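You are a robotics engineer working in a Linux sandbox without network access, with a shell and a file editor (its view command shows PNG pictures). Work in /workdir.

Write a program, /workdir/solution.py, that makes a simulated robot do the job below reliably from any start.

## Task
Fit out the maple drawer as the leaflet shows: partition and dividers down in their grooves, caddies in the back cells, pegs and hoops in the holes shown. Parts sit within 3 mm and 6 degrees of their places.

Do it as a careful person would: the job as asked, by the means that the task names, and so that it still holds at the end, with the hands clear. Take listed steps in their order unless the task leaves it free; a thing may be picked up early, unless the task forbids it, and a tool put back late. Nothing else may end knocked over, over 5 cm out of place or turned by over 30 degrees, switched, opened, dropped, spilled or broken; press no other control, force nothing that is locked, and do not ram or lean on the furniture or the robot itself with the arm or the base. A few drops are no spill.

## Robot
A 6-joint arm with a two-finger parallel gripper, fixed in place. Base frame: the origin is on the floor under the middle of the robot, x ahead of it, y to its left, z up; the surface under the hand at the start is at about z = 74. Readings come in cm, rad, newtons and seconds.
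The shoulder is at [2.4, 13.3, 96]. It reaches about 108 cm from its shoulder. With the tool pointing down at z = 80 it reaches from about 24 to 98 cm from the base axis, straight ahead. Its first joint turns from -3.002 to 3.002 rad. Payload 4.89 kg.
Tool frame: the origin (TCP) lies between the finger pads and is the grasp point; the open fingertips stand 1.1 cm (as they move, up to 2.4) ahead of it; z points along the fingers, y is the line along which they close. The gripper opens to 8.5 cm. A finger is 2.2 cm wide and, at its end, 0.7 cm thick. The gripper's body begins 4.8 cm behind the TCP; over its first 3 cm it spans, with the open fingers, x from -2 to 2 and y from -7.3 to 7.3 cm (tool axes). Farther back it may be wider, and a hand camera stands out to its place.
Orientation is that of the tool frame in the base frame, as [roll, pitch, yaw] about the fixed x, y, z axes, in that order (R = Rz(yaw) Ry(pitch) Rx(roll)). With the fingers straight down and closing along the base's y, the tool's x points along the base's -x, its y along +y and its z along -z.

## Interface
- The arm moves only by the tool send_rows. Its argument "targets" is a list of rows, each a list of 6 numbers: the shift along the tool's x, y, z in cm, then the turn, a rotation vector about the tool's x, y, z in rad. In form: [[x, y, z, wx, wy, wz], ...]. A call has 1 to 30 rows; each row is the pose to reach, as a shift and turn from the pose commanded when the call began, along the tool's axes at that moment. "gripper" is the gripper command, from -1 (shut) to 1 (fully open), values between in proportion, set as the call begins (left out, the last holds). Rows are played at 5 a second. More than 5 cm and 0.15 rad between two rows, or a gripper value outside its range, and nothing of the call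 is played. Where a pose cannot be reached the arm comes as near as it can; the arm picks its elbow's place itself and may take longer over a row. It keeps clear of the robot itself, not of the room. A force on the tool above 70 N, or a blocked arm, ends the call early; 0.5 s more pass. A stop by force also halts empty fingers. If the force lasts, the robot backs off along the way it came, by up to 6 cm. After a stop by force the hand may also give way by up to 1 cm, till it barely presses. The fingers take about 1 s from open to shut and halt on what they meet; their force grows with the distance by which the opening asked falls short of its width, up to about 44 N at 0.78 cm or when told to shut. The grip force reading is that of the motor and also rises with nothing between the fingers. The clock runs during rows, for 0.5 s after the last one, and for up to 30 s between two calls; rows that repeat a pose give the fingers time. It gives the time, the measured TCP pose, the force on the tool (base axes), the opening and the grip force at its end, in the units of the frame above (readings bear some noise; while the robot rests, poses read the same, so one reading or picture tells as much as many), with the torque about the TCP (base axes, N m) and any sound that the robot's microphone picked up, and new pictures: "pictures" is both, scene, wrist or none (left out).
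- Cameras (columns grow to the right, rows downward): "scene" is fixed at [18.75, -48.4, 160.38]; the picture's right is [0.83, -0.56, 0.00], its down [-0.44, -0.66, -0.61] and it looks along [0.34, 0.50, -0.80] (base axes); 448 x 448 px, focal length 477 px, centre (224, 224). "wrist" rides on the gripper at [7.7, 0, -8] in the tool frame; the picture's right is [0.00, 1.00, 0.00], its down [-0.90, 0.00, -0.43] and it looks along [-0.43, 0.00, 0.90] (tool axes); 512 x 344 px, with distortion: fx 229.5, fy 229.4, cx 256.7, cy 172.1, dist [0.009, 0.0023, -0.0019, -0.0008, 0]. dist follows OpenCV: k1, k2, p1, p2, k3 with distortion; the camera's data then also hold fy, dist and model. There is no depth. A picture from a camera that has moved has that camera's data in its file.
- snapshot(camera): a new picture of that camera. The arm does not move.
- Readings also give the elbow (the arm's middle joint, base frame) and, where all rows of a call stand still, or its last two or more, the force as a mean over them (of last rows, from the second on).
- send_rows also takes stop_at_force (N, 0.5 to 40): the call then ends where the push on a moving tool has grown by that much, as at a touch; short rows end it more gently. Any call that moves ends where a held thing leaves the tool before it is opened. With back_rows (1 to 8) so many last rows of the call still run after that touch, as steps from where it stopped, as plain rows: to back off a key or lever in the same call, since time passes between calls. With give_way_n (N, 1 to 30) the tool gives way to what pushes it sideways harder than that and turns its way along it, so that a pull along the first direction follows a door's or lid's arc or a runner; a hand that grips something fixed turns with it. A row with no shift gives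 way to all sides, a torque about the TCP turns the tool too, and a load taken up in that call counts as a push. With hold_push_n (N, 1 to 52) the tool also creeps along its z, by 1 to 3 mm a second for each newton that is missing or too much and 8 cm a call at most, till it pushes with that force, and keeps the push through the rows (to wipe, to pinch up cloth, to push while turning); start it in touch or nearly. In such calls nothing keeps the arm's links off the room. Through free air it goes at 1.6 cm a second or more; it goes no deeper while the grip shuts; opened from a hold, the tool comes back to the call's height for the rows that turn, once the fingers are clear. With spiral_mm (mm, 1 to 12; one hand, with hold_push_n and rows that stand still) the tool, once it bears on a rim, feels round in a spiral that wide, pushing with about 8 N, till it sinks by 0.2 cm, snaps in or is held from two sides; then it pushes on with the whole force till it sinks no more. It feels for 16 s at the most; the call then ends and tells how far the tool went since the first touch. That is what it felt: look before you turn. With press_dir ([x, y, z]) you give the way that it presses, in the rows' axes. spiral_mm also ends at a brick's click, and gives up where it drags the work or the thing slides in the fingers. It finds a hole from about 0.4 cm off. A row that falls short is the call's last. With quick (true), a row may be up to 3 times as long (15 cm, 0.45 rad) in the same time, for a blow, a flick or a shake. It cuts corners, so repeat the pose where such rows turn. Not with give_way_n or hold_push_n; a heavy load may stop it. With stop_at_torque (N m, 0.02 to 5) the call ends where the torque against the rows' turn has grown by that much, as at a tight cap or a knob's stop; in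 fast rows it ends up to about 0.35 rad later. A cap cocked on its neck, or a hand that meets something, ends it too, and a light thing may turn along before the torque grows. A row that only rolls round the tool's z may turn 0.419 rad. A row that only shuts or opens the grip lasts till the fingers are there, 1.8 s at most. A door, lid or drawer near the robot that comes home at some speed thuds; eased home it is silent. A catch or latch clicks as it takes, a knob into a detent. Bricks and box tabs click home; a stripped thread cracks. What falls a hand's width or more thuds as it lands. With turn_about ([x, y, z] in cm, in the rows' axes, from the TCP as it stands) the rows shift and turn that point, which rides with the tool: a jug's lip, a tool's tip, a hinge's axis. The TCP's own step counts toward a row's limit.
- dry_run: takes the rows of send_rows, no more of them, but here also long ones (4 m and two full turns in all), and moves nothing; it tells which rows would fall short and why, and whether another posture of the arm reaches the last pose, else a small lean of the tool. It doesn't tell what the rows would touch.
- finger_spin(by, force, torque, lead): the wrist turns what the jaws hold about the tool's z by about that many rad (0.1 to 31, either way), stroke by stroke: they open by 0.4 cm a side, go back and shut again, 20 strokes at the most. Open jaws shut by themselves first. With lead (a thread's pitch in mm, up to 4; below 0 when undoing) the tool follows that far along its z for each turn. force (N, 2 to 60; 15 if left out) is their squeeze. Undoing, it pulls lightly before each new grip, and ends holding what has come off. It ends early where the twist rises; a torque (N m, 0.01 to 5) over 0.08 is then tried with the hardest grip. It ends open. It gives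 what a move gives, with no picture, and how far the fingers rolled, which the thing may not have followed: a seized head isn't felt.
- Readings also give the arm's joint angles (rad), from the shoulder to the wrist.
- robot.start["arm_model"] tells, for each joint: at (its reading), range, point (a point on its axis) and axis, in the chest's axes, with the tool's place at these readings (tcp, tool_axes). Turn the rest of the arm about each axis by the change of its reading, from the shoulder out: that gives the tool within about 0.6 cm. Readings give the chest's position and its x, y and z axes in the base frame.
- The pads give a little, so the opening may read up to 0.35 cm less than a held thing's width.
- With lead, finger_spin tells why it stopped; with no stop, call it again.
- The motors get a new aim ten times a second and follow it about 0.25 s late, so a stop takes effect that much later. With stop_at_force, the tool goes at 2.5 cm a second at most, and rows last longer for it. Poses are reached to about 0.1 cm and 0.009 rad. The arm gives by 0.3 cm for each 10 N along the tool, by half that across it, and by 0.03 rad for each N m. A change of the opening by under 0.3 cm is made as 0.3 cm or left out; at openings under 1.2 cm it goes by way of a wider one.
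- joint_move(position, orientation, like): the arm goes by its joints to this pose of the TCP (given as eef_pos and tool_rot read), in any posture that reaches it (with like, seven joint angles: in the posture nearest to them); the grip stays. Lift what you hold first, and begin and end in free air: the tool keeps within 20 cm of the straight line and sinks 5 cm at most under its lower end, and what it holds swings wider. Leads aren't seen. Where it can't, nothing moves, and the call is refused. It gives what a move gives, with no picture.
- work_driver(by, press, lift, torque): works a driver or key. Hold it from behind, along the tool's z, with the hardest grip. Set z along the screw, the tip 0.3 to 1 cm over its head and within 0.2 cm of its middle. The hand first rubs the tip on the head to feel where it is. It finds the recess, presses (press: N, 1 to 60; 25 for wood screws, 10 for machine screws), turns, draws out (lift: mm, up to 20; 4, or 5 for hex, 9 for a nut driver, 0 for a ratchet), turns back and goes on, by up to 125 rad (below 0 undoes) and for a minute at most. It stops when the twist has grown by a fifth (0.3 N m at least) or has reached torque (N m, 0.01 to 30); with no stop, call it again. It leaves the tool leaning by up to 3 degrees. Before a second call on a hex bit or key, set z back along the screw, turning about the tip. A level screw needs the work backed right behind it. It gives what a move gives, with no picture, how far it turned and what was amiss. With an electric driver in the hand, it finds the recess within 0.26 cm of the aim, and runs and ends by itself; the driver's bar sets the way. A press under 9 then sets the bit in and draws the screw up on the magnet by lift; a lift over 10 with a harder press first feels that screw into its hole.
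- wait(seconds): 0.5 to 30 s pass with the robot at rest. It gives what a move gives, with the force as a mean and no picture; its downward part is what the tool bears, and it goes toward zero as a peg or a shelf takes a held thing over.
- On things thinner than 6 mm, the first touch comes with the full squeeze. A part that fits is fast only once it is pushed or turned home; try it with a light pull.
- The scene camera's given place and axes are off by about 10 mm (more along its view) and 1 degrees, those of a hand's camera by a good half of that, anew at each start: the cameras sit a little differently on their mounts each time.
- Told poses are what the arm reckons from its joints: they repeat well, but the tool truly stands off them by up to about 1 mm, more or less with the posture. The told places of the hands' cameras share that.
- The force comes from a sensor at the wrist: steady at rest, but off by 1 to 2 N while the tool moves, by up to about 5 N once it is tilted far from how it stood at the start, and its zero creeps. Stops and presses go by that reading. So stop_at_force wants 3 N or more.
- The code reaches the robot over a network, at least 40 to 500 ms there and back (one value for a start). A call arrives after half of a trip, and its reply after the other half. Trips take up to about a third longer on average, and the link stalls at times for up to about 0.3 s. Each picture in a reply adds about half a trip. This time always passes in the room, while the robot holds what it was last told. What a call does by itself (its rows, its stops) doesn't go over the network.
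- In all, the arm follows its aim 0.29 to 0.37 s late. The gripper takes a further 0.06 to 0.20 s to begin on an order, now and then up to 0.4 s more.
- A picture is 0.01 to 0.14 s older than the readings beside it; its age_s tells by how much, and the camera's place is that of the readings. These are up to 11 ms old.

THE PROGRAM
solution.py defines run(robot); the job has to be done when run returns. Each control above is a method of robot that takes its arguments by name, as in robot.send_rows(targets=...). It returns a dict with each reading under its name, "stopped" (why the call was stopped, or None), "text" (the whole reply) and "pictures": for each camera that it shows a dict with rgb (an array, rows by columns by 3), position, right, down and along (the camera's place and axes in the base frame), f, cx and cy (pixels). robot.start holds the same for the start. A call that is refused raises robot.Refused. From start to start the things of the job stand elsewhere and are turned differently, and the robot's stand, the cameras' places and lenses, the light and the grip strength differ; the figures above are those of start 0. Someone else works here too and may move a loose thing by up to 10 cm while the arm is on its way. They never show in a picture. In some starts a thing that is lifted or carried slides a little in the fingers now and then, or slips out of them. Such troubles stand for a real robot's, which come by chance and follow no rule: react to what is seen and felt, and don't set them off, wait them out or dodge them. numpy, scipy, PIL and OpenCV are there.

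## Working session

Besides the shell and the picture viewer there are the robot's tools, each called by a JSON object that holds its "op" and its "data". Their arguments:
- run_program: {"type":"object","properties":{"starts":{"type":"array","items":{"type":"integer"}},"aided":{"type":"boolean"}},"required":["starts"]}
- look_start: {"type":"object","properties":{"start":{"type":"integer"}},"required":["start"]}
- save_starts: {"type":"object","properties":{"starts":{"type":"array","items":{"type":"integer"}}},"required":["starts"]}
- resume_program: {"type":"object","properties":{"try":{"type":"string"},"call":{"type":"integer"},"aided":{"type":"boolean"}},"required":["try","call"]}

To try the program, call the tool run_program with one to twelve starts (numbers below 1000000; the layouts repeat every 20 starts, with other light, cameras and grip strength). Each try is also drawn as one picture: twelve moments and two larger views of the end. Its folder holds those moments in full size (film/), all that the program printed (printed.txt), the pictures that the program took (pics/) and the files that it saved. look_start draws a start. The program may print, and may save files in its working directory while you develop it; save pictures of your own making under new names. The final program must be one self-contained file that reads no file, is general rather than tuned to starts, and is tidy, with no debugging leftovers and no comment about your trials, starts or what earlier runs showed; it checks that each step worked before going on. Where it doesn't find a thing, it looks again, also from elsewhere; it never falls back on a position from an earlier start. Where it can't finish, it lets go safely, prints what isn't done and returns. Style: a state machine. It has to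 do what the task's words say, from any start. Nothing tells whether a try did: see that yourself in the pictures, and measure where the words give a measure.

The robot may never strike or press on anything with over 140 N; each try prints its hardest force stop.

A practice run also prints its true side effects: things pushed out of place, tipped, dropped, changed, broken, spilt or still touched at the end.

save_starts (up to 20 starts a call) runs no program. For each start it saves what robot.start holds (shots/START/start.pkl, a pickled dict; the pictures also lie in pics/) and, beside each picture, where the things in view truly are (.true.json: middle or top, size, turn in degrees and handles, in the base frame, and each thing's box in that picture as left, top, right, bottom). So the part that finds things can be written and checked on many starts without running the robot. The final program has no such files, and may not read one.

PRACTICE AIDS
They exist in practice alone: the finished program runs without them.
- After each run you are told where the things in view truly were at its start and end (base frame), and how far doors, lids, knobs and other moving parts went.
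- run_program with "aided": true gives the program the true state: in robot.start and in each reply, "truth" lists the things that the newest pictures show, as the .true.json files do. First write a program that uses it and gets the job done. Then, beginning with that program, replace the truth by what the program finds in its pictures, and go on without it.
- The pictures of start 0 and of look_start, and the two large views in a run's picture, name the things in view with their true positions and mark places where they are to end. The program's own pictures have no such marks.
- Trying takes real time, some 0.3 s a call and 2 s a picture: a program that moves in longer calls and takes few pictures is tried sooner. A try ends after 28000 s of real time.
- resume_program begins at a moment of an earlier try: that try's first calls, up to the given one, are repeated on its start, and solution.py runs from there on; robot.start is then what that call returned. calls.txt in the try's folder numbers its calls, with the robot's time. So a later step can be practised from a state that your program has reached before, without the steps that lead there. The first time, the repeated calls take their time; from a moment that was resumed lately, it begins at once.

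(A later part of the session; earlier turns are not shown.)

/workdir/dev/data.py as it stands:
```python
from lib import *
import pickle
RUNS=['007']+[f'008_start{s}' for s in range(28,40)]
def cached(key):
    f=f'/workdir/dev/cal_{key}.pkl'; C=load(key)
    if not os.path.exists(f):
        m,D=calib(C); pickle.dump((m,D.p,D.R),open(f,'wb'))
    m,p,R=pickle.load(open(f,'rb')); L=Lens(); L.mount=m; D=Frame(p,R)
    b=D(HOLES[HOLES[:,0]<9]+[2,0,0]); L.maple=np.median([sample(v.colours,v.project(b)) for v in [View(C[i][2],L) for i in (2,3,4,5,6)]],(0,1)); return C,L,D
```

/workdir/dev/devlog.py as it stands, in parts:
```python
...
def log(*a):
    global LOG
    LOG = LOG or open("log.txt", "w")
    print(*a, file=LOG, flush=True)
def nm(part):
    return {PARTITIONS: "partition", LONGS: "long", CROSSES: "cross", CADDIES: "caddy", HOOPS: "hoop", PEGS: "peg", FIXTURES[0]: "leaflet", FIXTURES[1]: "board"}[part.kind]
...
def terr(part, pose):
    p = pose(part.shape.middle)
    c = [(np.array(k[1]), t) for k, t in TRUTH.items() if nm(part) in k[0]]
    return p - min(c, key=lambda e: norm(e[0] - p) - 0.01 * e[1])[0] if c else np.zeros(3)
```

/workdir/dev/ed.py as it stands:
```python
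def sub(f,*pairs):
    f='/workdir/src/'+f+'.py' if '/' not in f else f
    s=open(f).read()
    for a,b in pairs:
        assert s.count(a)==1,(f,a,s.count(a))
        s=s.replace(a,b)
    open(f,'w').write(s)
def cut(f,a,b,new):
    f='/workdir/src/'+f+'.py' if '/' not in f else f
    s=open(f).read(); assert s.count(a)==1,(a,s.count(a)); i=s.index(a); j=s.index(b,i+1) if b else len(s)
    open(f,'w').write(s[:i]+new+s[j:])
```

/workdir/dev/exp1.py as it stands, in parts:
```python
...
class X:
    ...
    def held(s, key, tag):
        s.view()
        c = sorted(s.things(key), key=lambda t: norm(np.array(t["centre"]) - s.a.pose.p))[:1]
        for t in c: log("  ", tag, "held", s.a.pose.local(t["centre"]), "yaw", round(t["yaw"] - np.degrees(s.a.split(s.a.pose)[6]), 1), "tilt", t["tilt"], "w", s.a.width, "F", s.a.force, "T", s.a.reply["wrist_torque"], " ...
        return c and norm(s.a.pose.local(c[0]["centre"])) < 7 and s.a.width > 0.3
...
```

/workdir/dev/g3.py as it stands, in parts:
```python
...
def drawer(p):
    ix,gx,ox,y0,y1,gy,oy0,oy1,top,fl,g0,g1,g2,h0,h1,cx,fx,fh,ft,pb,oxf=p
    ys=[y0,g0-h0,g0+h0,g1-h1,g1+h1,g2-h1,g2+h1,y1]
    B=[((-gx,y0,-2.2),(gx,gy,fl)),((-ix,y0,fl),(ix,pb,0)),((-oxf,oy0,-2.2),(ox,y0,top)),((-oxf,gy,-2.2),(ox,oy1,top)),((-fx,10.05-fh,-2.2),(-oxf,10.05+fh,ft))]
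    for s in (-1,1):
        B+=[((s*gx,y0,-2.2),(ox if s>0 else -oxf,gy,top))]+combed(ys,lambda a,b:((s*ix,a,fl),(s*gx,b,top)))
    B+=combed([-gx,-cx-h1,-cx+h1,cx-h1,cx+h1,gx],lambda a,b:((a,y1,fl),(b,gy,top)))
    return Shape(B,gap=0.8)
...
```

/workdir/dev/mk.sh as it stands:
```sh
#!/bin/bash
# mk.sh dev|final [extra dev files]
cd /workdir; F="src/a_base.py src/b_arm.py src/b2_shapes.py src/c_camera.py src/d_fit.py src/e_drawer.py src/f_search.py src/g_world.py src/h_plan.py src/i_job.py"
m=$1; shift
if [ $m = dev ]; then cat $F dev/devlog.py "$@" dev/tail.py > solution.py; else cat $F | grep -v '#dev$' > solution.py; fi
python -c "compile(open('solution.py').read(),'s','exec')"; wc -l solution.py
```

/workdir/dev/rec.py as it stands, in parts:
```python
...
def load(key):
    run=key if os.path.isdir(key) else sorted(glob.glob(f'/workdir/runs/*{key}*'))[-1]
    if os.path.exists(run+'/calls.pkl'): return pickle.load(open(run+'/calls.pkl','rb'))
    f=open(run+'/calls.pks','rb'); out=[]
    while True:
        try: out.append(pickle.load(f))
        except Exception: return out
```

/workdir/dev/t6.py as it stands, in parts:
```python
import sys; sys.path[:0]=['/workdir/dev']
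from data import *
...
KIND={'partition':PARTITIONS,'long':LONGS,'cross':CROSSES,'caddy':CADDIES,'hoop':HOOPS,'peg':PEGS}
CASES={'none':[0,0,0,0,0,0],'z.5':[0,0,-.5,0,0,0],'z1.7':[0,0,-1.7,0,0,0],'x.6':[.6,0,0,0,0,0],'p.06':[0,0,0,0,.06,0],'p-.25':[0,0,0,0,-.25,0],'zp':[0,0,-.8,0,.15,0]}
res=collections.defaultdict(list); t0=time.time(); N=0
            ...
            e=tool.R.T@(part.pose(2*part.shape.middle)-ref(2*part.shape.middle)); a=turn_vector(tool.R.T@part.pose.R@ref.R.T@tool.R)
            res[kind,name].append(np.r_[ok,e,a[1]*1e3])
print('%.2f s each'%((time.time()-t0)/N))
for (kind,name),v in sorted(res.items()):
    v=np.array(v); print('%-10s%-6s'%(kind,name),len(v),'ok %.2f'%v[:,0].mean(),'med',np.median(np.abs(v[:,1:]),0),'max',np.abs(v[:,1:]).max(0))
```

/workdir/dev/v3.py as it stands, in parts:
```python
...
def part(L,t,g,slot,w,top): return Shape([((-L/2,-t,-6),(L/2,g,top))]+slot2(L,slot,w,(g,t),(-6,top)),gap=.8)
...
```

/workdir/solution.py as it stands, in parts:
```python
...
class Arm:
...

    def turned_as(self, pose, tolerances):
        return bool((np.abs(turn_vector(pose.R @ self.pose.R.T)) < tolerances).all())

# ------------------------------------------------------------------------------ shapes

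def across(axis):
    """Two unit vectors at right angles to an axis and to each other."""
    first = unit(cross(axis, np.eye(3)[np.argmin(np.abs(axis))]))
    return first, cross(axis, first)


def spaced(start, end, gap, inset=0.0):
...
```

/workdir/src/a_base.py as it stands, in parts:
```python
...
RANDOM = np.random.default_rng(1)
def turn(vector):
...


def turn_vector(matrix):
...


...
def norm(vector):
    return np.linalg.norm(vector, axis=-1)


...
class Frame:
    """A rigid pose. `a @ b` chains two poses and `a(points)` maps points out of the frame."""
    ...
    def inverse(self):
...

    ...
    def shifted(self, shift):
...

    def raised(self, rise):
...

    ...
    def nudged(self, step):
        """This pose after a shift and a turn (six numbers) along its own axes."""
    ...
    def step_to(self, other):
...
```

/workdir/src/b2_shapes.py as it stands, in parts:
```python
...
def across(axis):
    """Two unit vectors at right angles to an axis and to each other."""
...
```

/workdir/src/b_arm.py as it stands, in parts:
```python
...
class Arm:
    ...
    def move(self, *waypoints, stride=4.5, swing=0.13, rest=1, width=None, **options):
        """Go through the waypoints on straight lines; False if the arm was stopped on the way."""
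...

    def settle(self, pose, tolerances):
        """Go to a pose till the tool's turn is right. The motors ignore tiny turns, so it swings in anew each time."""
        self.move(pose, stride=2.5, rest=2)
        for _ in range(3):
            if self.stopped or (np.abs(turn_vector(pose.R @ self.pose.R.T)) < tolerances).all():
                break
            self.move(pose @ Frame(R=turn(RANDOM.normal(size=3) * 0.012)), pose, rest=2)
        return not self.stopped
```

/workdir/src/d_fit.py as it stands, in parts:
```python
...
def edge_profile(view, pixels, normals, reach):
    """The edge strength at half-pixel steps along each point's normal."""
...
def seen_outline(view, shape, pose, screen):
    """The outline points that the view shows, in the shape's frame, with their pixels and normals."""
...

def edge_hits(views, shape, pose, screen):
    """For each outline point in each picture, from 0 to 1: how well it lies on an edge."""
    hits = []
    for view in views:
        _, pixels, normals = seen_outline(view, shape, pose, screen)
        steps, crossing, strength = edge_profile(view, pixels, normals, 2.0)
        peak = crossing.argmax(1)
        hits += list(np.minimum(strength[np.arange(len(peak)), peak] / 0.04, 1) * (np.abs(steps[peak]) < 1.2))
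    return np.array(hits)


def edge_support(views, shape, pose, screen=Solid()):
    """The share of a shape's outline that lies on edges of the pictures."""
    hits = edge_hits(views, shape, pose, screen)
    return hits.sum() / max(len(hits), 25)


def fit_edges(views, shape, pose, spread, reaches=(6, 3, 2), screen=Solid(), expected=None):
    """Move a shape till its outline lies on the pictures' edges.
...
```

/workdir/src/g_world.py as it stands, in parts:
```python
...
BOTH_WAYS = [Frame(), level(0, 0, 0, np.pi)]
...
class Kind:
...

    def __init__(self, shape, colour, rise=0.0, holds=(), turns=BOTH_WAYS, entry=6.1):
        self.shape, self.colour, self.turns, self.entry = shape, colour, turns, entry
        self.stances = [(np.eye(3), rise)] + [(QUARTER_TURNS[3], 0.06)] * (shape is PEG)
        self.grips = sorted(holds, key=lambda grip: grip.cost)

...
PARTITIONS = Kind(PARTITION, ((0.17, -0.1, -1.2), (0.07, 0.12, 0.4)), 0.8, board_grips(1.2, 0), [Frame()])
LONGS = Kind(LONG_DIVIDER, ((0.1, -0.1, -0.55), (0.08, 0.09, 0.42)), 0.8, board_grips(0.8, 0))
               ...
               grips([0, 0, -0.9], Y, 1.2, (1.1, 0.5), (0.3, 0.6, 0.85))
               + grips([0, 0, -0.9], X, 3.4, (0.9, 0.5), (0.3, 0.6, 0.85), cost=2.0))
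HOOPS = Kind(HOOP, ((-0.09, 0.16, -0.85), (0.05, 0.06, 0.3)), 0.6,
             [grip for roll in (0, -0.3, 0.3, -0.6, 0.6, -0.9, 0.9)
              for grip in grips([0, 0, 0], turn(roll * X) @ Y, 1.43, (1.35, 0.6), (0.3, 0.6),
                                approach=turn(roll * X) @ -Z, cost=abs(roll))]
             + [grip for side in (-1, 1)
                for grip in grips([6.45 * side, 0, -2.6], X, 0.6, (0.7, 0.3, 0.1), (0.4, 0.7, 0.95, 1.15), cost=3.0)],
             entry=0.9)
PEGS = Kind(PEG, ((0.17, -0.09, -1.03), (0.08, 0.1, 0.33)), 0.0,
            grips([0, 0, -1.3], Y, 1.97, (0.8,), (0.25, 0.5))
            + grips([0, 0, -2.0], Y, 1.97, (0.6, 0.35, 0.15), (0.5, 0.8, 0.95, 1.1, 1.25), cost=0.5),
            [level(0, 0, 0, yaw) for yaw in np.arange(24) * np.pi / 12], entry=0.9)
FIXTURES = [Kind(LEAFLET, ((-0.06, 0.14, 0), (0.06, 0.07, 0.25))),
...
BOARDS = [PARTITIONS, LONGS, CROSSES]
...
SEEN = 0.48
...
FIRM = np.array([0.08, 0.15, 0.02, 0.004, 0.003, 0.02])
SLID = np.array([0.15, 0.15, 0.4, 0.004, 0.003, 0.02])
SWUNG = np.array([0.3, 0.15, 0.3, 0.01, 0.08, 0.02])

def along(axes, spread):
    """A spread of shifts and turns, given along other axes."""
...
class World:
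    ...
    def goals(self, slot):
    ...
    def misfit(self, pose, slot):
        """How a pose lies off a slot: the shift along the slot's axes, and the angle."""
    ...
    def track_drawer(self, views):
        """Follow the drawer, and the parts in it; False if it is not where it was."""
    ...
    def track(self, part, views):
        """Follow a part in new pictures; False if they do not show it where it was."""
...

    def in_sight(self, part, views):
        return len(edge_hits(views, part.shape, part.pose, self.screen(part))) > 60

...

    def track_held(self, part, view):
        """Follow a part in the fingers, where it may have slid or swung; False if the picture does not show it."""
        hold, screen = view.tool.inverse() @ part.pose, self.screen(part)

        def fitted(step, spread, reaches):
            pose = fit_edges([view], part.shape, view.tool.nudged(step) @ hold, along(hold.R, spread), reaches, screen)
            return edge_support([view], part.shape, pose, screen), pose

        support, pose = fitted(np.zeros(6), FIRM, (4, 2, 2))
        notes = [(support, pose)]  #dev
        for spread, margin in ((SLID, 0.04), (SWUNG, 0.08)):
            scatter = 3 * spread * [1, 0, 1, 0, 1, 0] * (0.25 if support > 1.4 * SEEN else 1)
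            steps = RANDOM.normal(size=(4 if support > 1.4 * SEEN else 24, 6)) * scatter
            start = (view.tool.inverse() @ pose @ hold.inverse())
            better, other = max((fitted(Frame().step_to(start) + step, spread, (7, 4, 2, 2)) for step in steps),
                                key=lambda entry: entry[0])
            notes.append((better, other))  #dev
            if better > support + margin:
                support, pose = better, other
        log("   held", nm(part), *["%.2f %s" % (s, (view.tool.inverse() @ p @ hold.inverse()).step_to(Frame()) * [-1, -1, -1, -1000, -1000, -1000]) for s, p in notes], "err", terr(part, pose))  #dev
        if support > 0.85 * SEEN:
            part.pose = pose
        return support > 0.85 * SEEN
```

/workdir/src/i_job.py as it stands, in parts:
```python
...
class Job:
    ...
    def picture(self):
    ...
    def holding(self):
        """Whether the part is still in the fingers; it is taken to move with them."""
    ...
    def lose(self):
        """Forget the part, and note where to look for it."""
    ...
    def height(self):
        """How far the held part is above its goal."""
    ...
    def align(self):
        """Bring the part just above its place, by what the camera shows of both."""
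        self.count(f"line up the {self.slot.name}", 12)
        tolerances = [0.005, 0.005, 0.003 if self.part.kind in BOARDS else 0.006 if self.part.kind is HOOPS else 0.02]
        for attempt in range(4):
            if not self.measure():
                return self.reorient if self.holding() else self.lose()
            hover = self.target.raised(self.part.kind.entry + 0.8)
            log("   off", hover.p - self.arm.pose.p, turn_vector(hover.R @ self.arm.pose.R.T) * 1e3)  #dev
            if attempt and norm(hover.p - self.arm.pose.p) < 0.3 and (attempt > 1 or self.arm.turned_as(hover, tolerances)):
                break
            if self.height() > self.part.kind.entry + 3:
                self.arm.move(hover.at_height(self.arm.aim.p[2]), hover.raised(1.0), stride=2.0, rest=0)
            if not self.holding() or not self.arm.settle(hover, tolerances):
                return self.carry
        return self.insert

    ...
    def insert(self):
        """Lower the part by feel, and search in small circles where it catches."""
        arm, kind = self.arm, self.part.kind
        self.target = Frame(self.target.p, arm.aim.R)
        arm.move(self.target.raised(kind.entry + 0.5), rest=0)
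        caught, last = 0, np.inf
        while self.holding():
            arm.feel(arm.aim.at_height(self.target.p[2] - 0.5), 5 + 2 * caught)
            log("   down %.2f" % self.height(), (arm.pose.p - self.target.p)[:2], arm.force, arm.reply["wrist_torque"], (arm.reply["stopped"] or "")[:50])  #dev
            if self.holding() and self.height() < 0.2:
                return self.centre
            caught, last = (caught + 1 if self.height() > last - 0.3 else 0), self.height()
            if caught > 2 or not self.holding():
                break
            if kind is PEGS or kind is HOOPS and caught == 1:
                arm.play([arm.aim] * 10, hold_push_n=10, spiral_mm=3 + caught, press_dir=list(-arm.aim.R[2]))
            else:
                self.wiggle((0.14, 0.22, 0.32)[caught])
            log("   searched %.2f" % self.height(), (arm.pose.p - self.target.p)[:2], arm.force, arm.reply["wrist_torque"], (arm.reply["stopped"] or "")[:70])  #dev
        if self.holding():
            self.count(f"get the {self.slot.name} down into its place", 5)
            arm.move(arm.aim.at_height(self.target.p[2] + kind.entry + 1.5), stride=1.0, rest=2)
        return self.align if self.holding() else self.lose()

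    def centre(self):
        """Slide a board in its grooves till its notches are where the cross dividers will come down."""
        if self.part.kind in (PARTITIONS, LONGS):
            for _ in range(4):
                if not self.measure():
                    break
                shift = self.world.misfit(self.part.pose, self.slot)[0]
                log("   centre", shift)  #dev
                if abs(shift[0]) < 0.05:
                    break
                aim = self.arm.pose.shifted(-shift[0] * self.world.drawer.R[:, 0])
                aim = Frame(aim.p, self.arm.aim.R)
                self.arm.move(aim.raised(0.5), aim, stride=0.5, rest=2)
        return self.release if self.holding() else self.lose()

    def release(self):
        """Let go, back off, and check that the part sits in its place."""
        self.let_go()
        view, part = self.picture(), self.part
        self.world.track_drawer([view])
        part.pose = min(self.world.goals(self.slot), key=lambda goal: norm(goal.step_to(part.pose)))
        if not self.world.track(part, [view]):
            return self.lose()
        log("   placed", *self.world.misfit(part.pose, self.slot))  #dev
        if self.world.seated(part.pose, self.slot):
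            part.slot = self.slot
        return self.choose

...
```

```bash
cd /workdir; cat > /tmp/e2.py <<'EOF'
import sys; sys.path[:0]=['/workdir/dev']
from ed import *
cut('d_fit','''def edge_hits(''','''def edge_support(''','''def edge_hits(views, shape, pose, screen, flatness=0.0):
    """For each outline point, from 0 to 1: how well it lies on an edge. With a flatness, only where it runs across."""
    hits = []
    for view in views:
        _, pixels, normals = seen_outline(view, shape, pose, screen)
        flat = np.abs(normals[:, 1]) >= flatness
        steps, crossing, strength = edge_profile(view, pixels[flat], normals[flat], 2.0)
        peak = crossing.argmax(1)
        hits += list(np.minimum(strength[np.arange(len(peak)), peak] / 0.04, 1) * (np.abs(steps[peak]) < 1.2))
    return np.array(hits)


''')
cut('g_world','''    def track_held(self''',None,'''    def track_held(self, part, view):
        """Follow a part in the fingers, where it may have slid or swung; False if the picture does not show it."""
        hold, screen = view.tool.inverse() @ part.pose, self.screen(part)

        def fitted(slide, swing, spread):
            start = view.tool.nudged([0, 0, slide, 0, swing, 0]) @ hold
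            pose = fit_edges([view], part.shape, start, along(hold.R, spread), (5, 3, 2), screen)
            crosswise = edge_hits([view], part.shape, pose, screen, 0.7)
            merit = edge_support([view], part.shape, pose, screen) + crosswise.sum() / (len(crosswise) + 2)
            return merit / 2, pose

        merit, pose = fitted(0, 0, FIRM)
        notes = [(merit, pose)]  #dev
        for spread, margin, swings in ((SLID, M1, [0]), (SWUNG, M2, np.linspace(-0.4, 0.4, 7))):
            starts = itertools.product(np.linspace(-0.6, 2.1, 10 if len(swings) == 1 else 4), swings)
            better, other = max((fitted(*start, spread) for start in starts), key=lambda entry: entry[0])
            notes.append((better, other))  #dev
            if better > merit + margin:
                merit, pose = better, other
        log("   held", nm(part), *["%.2f %s" % (s, (view.tool.inverse() @ p @ hold.inverse()).step_to(Frame()) * [-1, -1, -1, -1000, -1000, -1000]) for s, p in notes], "err", terr(part, pose))  #dev
        self.notes = notes  #dev
        if merit > 0.8 * SEEN:
            part.pose = pose
        return merit > 0.8 * SEEN
M1, M2 = 0.1, 0.15
''')
sub('g_world',('SLID = np.array([0.15, 0.15, 0.4, 0.004, 0.003, 0.02])','SLID = np.array([0.1, 0.15, 0.3, 0.004, 0.003, 0.02])'),
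 ('SWUNG = np.array([0.3, 0.15, 0.3, 0.01, 0.08, 0.02])','SWUNG = np.array([0.3, 0.15, 0.4, 0.01, 0.06, 0.02])'))
sub('/workdir/dev/t6.py',("res[kind,name].append(np.r_[ok,e,a[1]*1e3])","res[kind,name].append(np.r_[ok,e,a[1]*1e3]); ALL.append((kind,name,key,[(m,tool.R.T@(p(2*part.shape.middle)-ref(2*part.shape.middle)),turn_vector(tool.R.T@p.R@ref.R.T@tool.R)[1]*1e3) for m,p in W.notes]))"),
 ("N=0\n","N=0; ALL=[]\n"),("print('%.2f s each'","import pickle; pickle.dump(ALL,open('/workdir/dev/held.pkl','wb'))\nprint('%.2f s each'"))
EOF
python /tmp/e2.py; python dev/t6.py 0 13; python - <<'EOF'
import pickle,numpy as np,collections
np.set_printoptions(precision=2,suppress=True,linewidth=200)
A=pickle.load(open('/workdir/dev/held.pkl','rb'))
for kind in ('partition','long','cross','caddy','hoop','peg'):
    for name in ('none','z.5'):
        m=np.array([[n[0] for n in a[3]] for a in A if a[0]==kind and a[1]==name])
        print(kind,name,'firm',np.sort(m[:,0])[[0,len(m)//2,-1]],'slid-firm',np.sort(m[:,1]-m[:,0]),'swung-best',np.sort(m[:,2]-m[:,:2].max(1))[-3:])
EOF
```

```text
0.22 s each
caddy     none   8 ok 1.00 med [0.   0.   0.   0.44] max [0.01 0.   0.01 1.19]
caddy     p-.25  8 ok 1.00 med [ 0.05  0.03  0.02 10.53] max [  2.06   0.19   1.56 279.25]
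caddy     p.06   8 ok 1.00 med [ 0.07  0.01  0.01 40.53] max [ 0.33  0.04  0.33 59.43]
caddy     x.6    8 ok 1.00 med [0.06 0.01 0.05 3.88] max [  1.82   0.11   0.76 394.63]
caddy     z.5    8 ok 1.00 med [0.01 0.   0.02 0.37] max [0.01 0.01 0.03 0.85]
caddy     z1.7   8 ok 1.00 med [0.01 0.   0.02 0.35] max [0.02 0.   0.05 0.85]
caddy     zp     8 ok 1.00 med [0.03 0.02 0.03 9.44] max [  1.09   0.03   0.87 150.06]
cross     none   13 ok 1.00 med [0.   0.   0.   0.08] max [0.11 0.09 0.45 0.22]
cross     p-.25  13 ok 1.00 med [ 0.31  0.01  0.3  58.56] max [  1.05   0.13   1.08 249.71]
cross     p.06   13 ok 1.00 med [ 0.29  0.01  0.07 59.74] max [ 0.34  0.12  0.72 60.26]
cross     x.6    13 ok 1.00 med [  0.9    0.02   1.13 239.02] max [  1.22   0.08   1.76 387.04]
cross     z.5    13 ok 1.00 med [0.05 0.01 0.5  0.19] max [0.12 0.04 0.5  0.49]
cross     z1.7   13 ok 1.00 med [0.02 0.01 0.2  0.22] max [ 0.1   0.12  1.7  24.04]
cross     zp     13 ok 1.00 med [ 0.44  0.01  0.52 77.43] max [  1.     0.19   1.82 235.87]
hoop      none   11 ok 1.00 med [0.   0.   0.   0.62] max [0.04 0.01 0.12 1.48]
hoop      p-.25  11 ok 1.00 med [ 0.01  0.01  0.23 20.77] max [ 0.03  0.03  0.38 28.93]
hoop      p.06   11 ok 1.00 med [ 0.03  0.01  0.17 29.81] max [ 0.55  0.02  0.39 60.11]
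hoop      x.6    11 ok 0.64 med [ 0.47  0.01  0.14 10.14] max [  1.54   0.02   0.55 122.29]
hoop      z.5    11 ok 1.00 med [0.01 0.   0.11 0.48] max [0.04 0.02 0.28 1.04]
hoop      z1.7   11 ok 1.00 med [0.01 0.   0.11 0.48] max [0.04 0.02 0.28 1.16]
hoop      zp     11 ok 1.00 med [ 0.02  0.01  0.18 19.93] max [  1.42   0.03   0.58 149.95]
long      none   13 ok 1.00 med [0.03 0.01 0.1  0.17] max [0.08 0.03 0.28 0.4 ]
long      p-.25  13 ok 1.00 med [  1.18   0.01   0.51 249.86] max [  1.57   0.08   1.67 250.3 ]
long      p.06   13 ok 1.00 med [ 0.28  0.01  0.4  59.58] max [ 0.49  0.08  0.52 60.48]
long      x.6    13 ok 1.00 med [ 0.19  0.01  0.06 16.13] max [  1.13   0.09   0.74 110.7 ]
long      z.5    13 ok 1.00 med [0.04 0.01 0.12 0.25] max [0.09 0.03 0.5  0.41]
long      z1.7   13 ok 1.00 med [0.03 0.01 0.11 0.22] max [0.09 0.03 0.18 0.3 ]
long      zp     13 ok 1.00 med [ 0.21  0.01  0.24 45.28] max [  0.97   0.08   0.89 150.19]
partition none   12 ok 1.00 med [0.02 0.   0.07 0.42] max [0.07 0.02 0.18 0.79]
partition p-.25  12 ok 1.00 med [ 0.07  0.02  0.03 12.2 ] max [ 0.47  0.14  0.44 74.26]
partition p.06   12 ok 1.00 med [ 0.33  0.01  0.34 60.1 ] max [ 0.35  0.04  0.54 60.65]
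partition x.6    12 ok 1.00 med [ 0.17  0.02  0.05 19.48] max [ 0.57  0.04  0.39 86.86]
partition z.5    12 ok 1.00 med [0.02 0.   0.08 0.47] max [0.06 0.02 0.16 0.7 ]
partition z1.7   12 ok 1.00 med [0.01 0.   0.03 0.56] max [ 0.09  0.04  0.07 12.77]
partition zp     12 ok 1.00 med [ 0.08  0.01  0.03 12.01] max [ 0.42  0.04  0.45 72.92]
peg       none   12 ok 1.00 med [0.   0.   0.   0.23] max [0.07 0.01 0.24 0.4 ]
peg       p-.25  12 ok 0.92 med [ 0.09  0.01  0.05 23.86] max [  2.02   0.03   0.35 250.  ]
peg       p.06   12 ok 1.00 med [ 0.1   0.01  0.07 30.37] max [ 0.44  0.03  0.26 59.86]
peg       x.6    12 ok 0.92 med [ 0.03  0.01  0.39 67.58] max [ 0.6   0.03  0.5  81.28]
peg       z.5    12 ok 1.00 med [0.05 0.01 0.05 0.32] max [0.09 0.02 0.25 0.47]
peg       z1.7   12 ok 1.00 med [0.03 0.   0.04 0.34] max [0.09 0.02 0.19 0.47]
peg       zp     12 ok 1.00 med [ 0.08  0.01  0.09 30.12] max [  1.26   0.09   0.41 149.97]
partition none firm [0.63 0.7  0.78] slid-firm [0.   0.   0.   0.01 0.1  0.1  0.11 0.11 0.12 0.13 0.17 0.18] swung-best [0.03 0.04 0.04]
partition z.5 firm [0.24 0.37 0.5 ] slid-firm [0.31 0.36 0.37 0.4  0.41 0.44 0.45 0.47 0.49 0.52 0.53 0.54] swung-best [0.02 0.03 0.04]
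long none firm [0.46 0.63 0.71] slid-firm [0.   0.   0.01 0.06 0.11 0.11 0.13 0.13 0.13 0.13 0.18 0.21 0.26] swung-best [0.08 0.11 0.13]
long z.5 firm [0.25 0.44 0.63] slid-firm [0.05 0.21 0.22 0.22 0.27 0.28 0.29 0.31 0.38 0.42 0.42 0.43 0.45] swung-best [0.06 0.07 0.07]
cross none firm [0.41 0.73 0.75] slid-firm [-0.04  0.    0.    0.01  0.01  0.01  0.01  0.02  0.02  0.04  0.04  0.22  0.34] swung-best [0.04 0.06 0.07]
cross z.5 firm [0.39 0.61 0.73] slid-firm [0.01 0.02 0.03 0.03 0.05 0.08 0.08 0.08 0.12 0.14 0.15 0.19 0.35] swung-best [0.04 0.06 0.07]
caddy none firm [0.48 0.68 0.74] slid-firm [-0.01 -0.01  0.    0.    0.01  0.01  0.01  0.02] swung-best [0.03 0.06 0.11]
caddy z.5 firm [0.21 0.3  0.44] slid-firm [0.16 0.25 0.27 0.28 0.38 0.38 0.41 0.44] swung-best [0.06 0.08 0.1 ]
hoop none firm [0.46 0.68 0.8 ] slid-firm [-0.   -0.   -0.    0.01  0.01  0.01  0.01  0.01  0.02  0.04  0.18] swung-best [0.11 0.13 0.13]
hoop z.5 firm [0.35 0.51 0.57] slid-firm [0.17 0.18 0.19 0.22 0.23 0.25 0.25 0.27 0.27 0.29 0.3 ] swung-best [0.12 0.13 0.14]
peg none firm [0.4  0.57 0.66] slid-firm [0.   0.   0.   0.   0.01 0.02 0.05 0.05 0.06 0.07 0.08 0.22] swung-best [0.   0.01 0.02]
peg z.5 firm [0.23 0.37 0.5 ] slid-firm [0.16 0.18 0.18 0.19 0.2  0.23 0.24 0.25 0.31 0.31 0.32 0.38] swung-best [0.02 0.02 0.03]
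```

```bash
cd /workdir; cat > /tmp/e3.py <<'EOF'
import sys; sys.path[:0]=['/workdir/dev']
from ed import *
sub('g_world',('SLID = np.array([0.1, 0.15, 0.3, 0.004, 0.003, 0.02])','SLID = np.array([0.1, 0.15, 1.0, 0.004, 0.003, 0.02])'),
 ('(SLID, M1, [0])','(SLID, -0.03 if part.kind in BOARDS else 0.1, [0])'),('SWUNG, M2','SWUNG, 0.15'),('M1, M2 = 0.1, 0.15\n',''))
sub('/workdir/dev/t6.py',("'x.6':[.6,0,0,0,0,0],",""),("print('%-10s%-6s'","print('%-10s%-6s'"),("'max',np.abs(v[:,1:]).max(0))","'max',np.abs(v[:,1:]).max(0),'mean',v[:,1:].mean(0))"))
EOF
python /tmp/e3.py; python dev/t6.py 0 13 | grep -v "p-\|p\.\|zp"
```

```text
0.20 s each
caddy     none   8 ok 1.00 med [0.   0.   0.   0.44] max [0.01 0.   0.01 1.19] mean [ 0.   0.  -0.   0.3]
caddy     z.5    8 ok 1.00 med [0.01 0.   0.01 0.22] max [0.02 0.01 0.05 0.84] mean [ 0.01  0.   -0.01  0.21]
caddy     z1.7   8 ok 1.00 med [0.01 0.   0.01 0.28] max [0.02 0.01 0.05 0.84] mean [ 0.01 -0.   -0.01  0.2 ]
cross     none   13 ok 1.00 med [0.01 0.   0.07 0.05] max [0.13 0.14 0.23 0.28] mean [-0.01 -0.01  0.06  0.06]
cross     z.5    13 ok 1.00 med [0.01 0.   0.09 0.07] max [0.13 0.08 0.28 0.26] mean [-0.01 -0.01  0.08  0.06]
cross     z1.7   13 ok 1.00 med [0.01 0.   0.07 0.04] max [ 0.04  0.08  0.28 24.04] mean [ 0.   -0.01  0.05  1.87]
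hoop      none   11 ok 1.00 med [0.   0.   0.   0.66] max [0.04 0.01 0.11 1.48] mean [-0.   -0.    0.01  0.17]
hoop      z.5    11 ok 1.00 med [0.01 0.   0.11 0.3 ] max [0.04 0.01 0.27 0.66] mean [-0.   -0.    0.01 -0.03]
hoop      z1.7   11 ok 1.00 med [0.01 0.   0.07 0.3 ] max [0.04 0.01 0.27 0.81] mean [-0.   -0.   -0.01  0.01]
long      none   13 ok 1.00 med [0.03 0.01 0.11 0.15] max [0.09 0.03 0.24 0.39] mean [-0.04 -0.    0.12  0.07]
long      z.5    13 ok 1.00 med [0.03 0.01 0.12 0.11] max [0.09 0.03 0.19 0.34] mean [-0.03 -0.    0.11  0.04]
long      z1.7   13 ok 1.00 med [0.03 0.01 0.11 0.15] max [0.06 0.03 0.19 0.31] mean [-0.03 -0.    0.1   0.04]
partition none   12 ok 1.00 med [0.01 0.   0.02 0.51] max [ 0.09  0.04  0.06 12.47] mean [ 0.01 -0.01  0.02  1.51]
partition z.5    12 ok 1.00 med [0.01 0.   0.02 0.54] max [ 0.13  0.04  0.06 16.85] mean [ 0.02 -0.01  0.01  1.89]
partition z1.7   12 ok 1.00 med [0.01 0.   0.02 0.49] max [ 0.11  0.04  0.06 15.23] mean [ 0.02 -0.01  0.01  2.74]
peg       none   12 ok 1.00 med [0.   0.   0.   0.23] max [0.04 0.01 0.2  0.4 ] mean [-0.    0.    0.02 -0.24]
peg       z.5    12 ok 1.00 med [0.03 0.   0.04 0.32] max [0.07 0.01 0.23 0.49] mean [-0.03 -0.    0.06 -0.32]
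peg       z1.7   12 ok 1.00 med [0.03 0.   0.04 0.33] max [0.07 0.01 0.19 0.49] mean [-0.03 -0.    0.05 -0.32]
```

```bash
cd /workdir; cat > /tmp/e4.py <<'EOF'
import sys; sys.path[:0]=['/workdir/dev']
from ed import *
cut('b_arm','''    def settle(self''',None,'''    def turned_as(self, pose, tolerances):
        return bool((np.abs(turn_vector(pose.R @ self.pose.R.T)) < tolerances).all())

    def settle(self, pose, tolerances):
        """Go to a pose till the tool's turn is right. The motors ignore tiny turns, so it swings in anew each time."""
        self.move(pose, stride=2.5, rest=2)
        for _ in range(3):
            if not self.stopped and not self.turned_as(pose, tolerances):
                self.move(pose @ Frame(R=turn(RANDOM.normal(size=3) * 0.012)), pose, rest=2)
        return not self.stopped
''')
sub('i_job',
('''        tolerances = [0.005, 0.005, 0.003 if self.part.kind in BOARDS else 0.006 if self.part.kind is HOOPS else 0.02]
''','''        tolerances = [0.008, 0.008, self.part.kind.play]
'''),
('''        self.target = Frame(self.target.p, arm.aim.R)
''','''        foot = self.hold(2 * kind.shape.middle)
        self.target = Frame(self.target(foot) - arm.pose.R @ foot, arm.aim.R)
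'''),
('''            if self.holding() and self.height() < 0.2:
                return self.centre
            caught, last = (caught + 1 if self.height() > last - 0.3 else 0), self.height()
''','''            caught, last = (caught + 1 if self.height() > last - 0.3 else 0), self.height()
            if self.holding() and self.height() < (kind.entry / 3 if caught and kind.entry > 1 else 0.35):
                return self.centre
'''))
cut('i_job','''    def centre(self):''','''    def release(self):''','''    def centre(self):
        """Slide a board in its grooves till its notches are where the cross dividers will come down."""
        arm, world = self.arm, self.world
        for _ in range(4 * (self.part.kind in (PARTITIONS, LONGS))):
            view = self.picture()
            if not (self.holding() and world.track_drawer([view]) and world.track_seated(self.part, self.slot, view)):
                break
            shift = world.misfit(self.part.pose, self.slot)[0]
            log("   centre", shift)  #dev
            if abs(shift[0]) < 0.05:
                break
            aim = arm.aim.shifted(-shift[0] * world.drawer.R[:, 0])
            arm.move(aim.raised(0.5), aim, aim, aim.raised(0.01), stride=0.5, rest=0)
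        return self.release if self.holding() else self.lose()

''')
sub('i_job',('''        part.pose = min(self.world.goals(self.slot), key=lambda goal: norm(goal.step_to(part.pose)))
        if not self.world.track(part, [view]):
''','''        if not self.world.track_seated(part, self.slot, view):
'''),("arm.move(aim.raised(0.5), aim, aim, aim.raised(0.01), stride=0.5, rest=0)","arm.move(aim.raised(0.5), aim, stride=0.5, rest=2)"))
sub('g_world',('''    def in_sight(self''','''    def track_seated(self, part, slot, view):
        """See where a part that should be down in its slot is; False if the picture does not show it there."""
        pose, part.pose = part.pose, min(self.goals(slot), key=lambda goal: norm(goal.step_to(part.pose)))
        seen = self.track(part, [view])
        part.pose = part.pose if seen else pose
        return seen

    def in_sight(self'''),
('''holds=(), turns=BOTH_WAYS, entry=6.1):
        self.shape, self.colour, self.turns, self.entry = shape, colour, turns, entry''','''holds=(), turns=BOTH_WAYS, entry=6.1, play=0.0035):
        self.shape, self.colour, self.turns, self.entry, self.play = shape, colour, turns, entry, play'''),
("(0.3, 0.6, 0.85), cost=2.0))","(0.3, 0.6, 0.85), cost=2.0), play=0.02)"),
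("             entry=0.9)\nPEGS","             entry=0.9, play=0.007)\nPEGS"),
("np.arange(24) * np.pi / 12], entry=0.9)","np.arange(24) * np.pi / 12], entry=0.9, play=1.0)"))
EOF
python /tmp/e4.py; dev/mk.sh dev
```

```text
1593 solution.py
```

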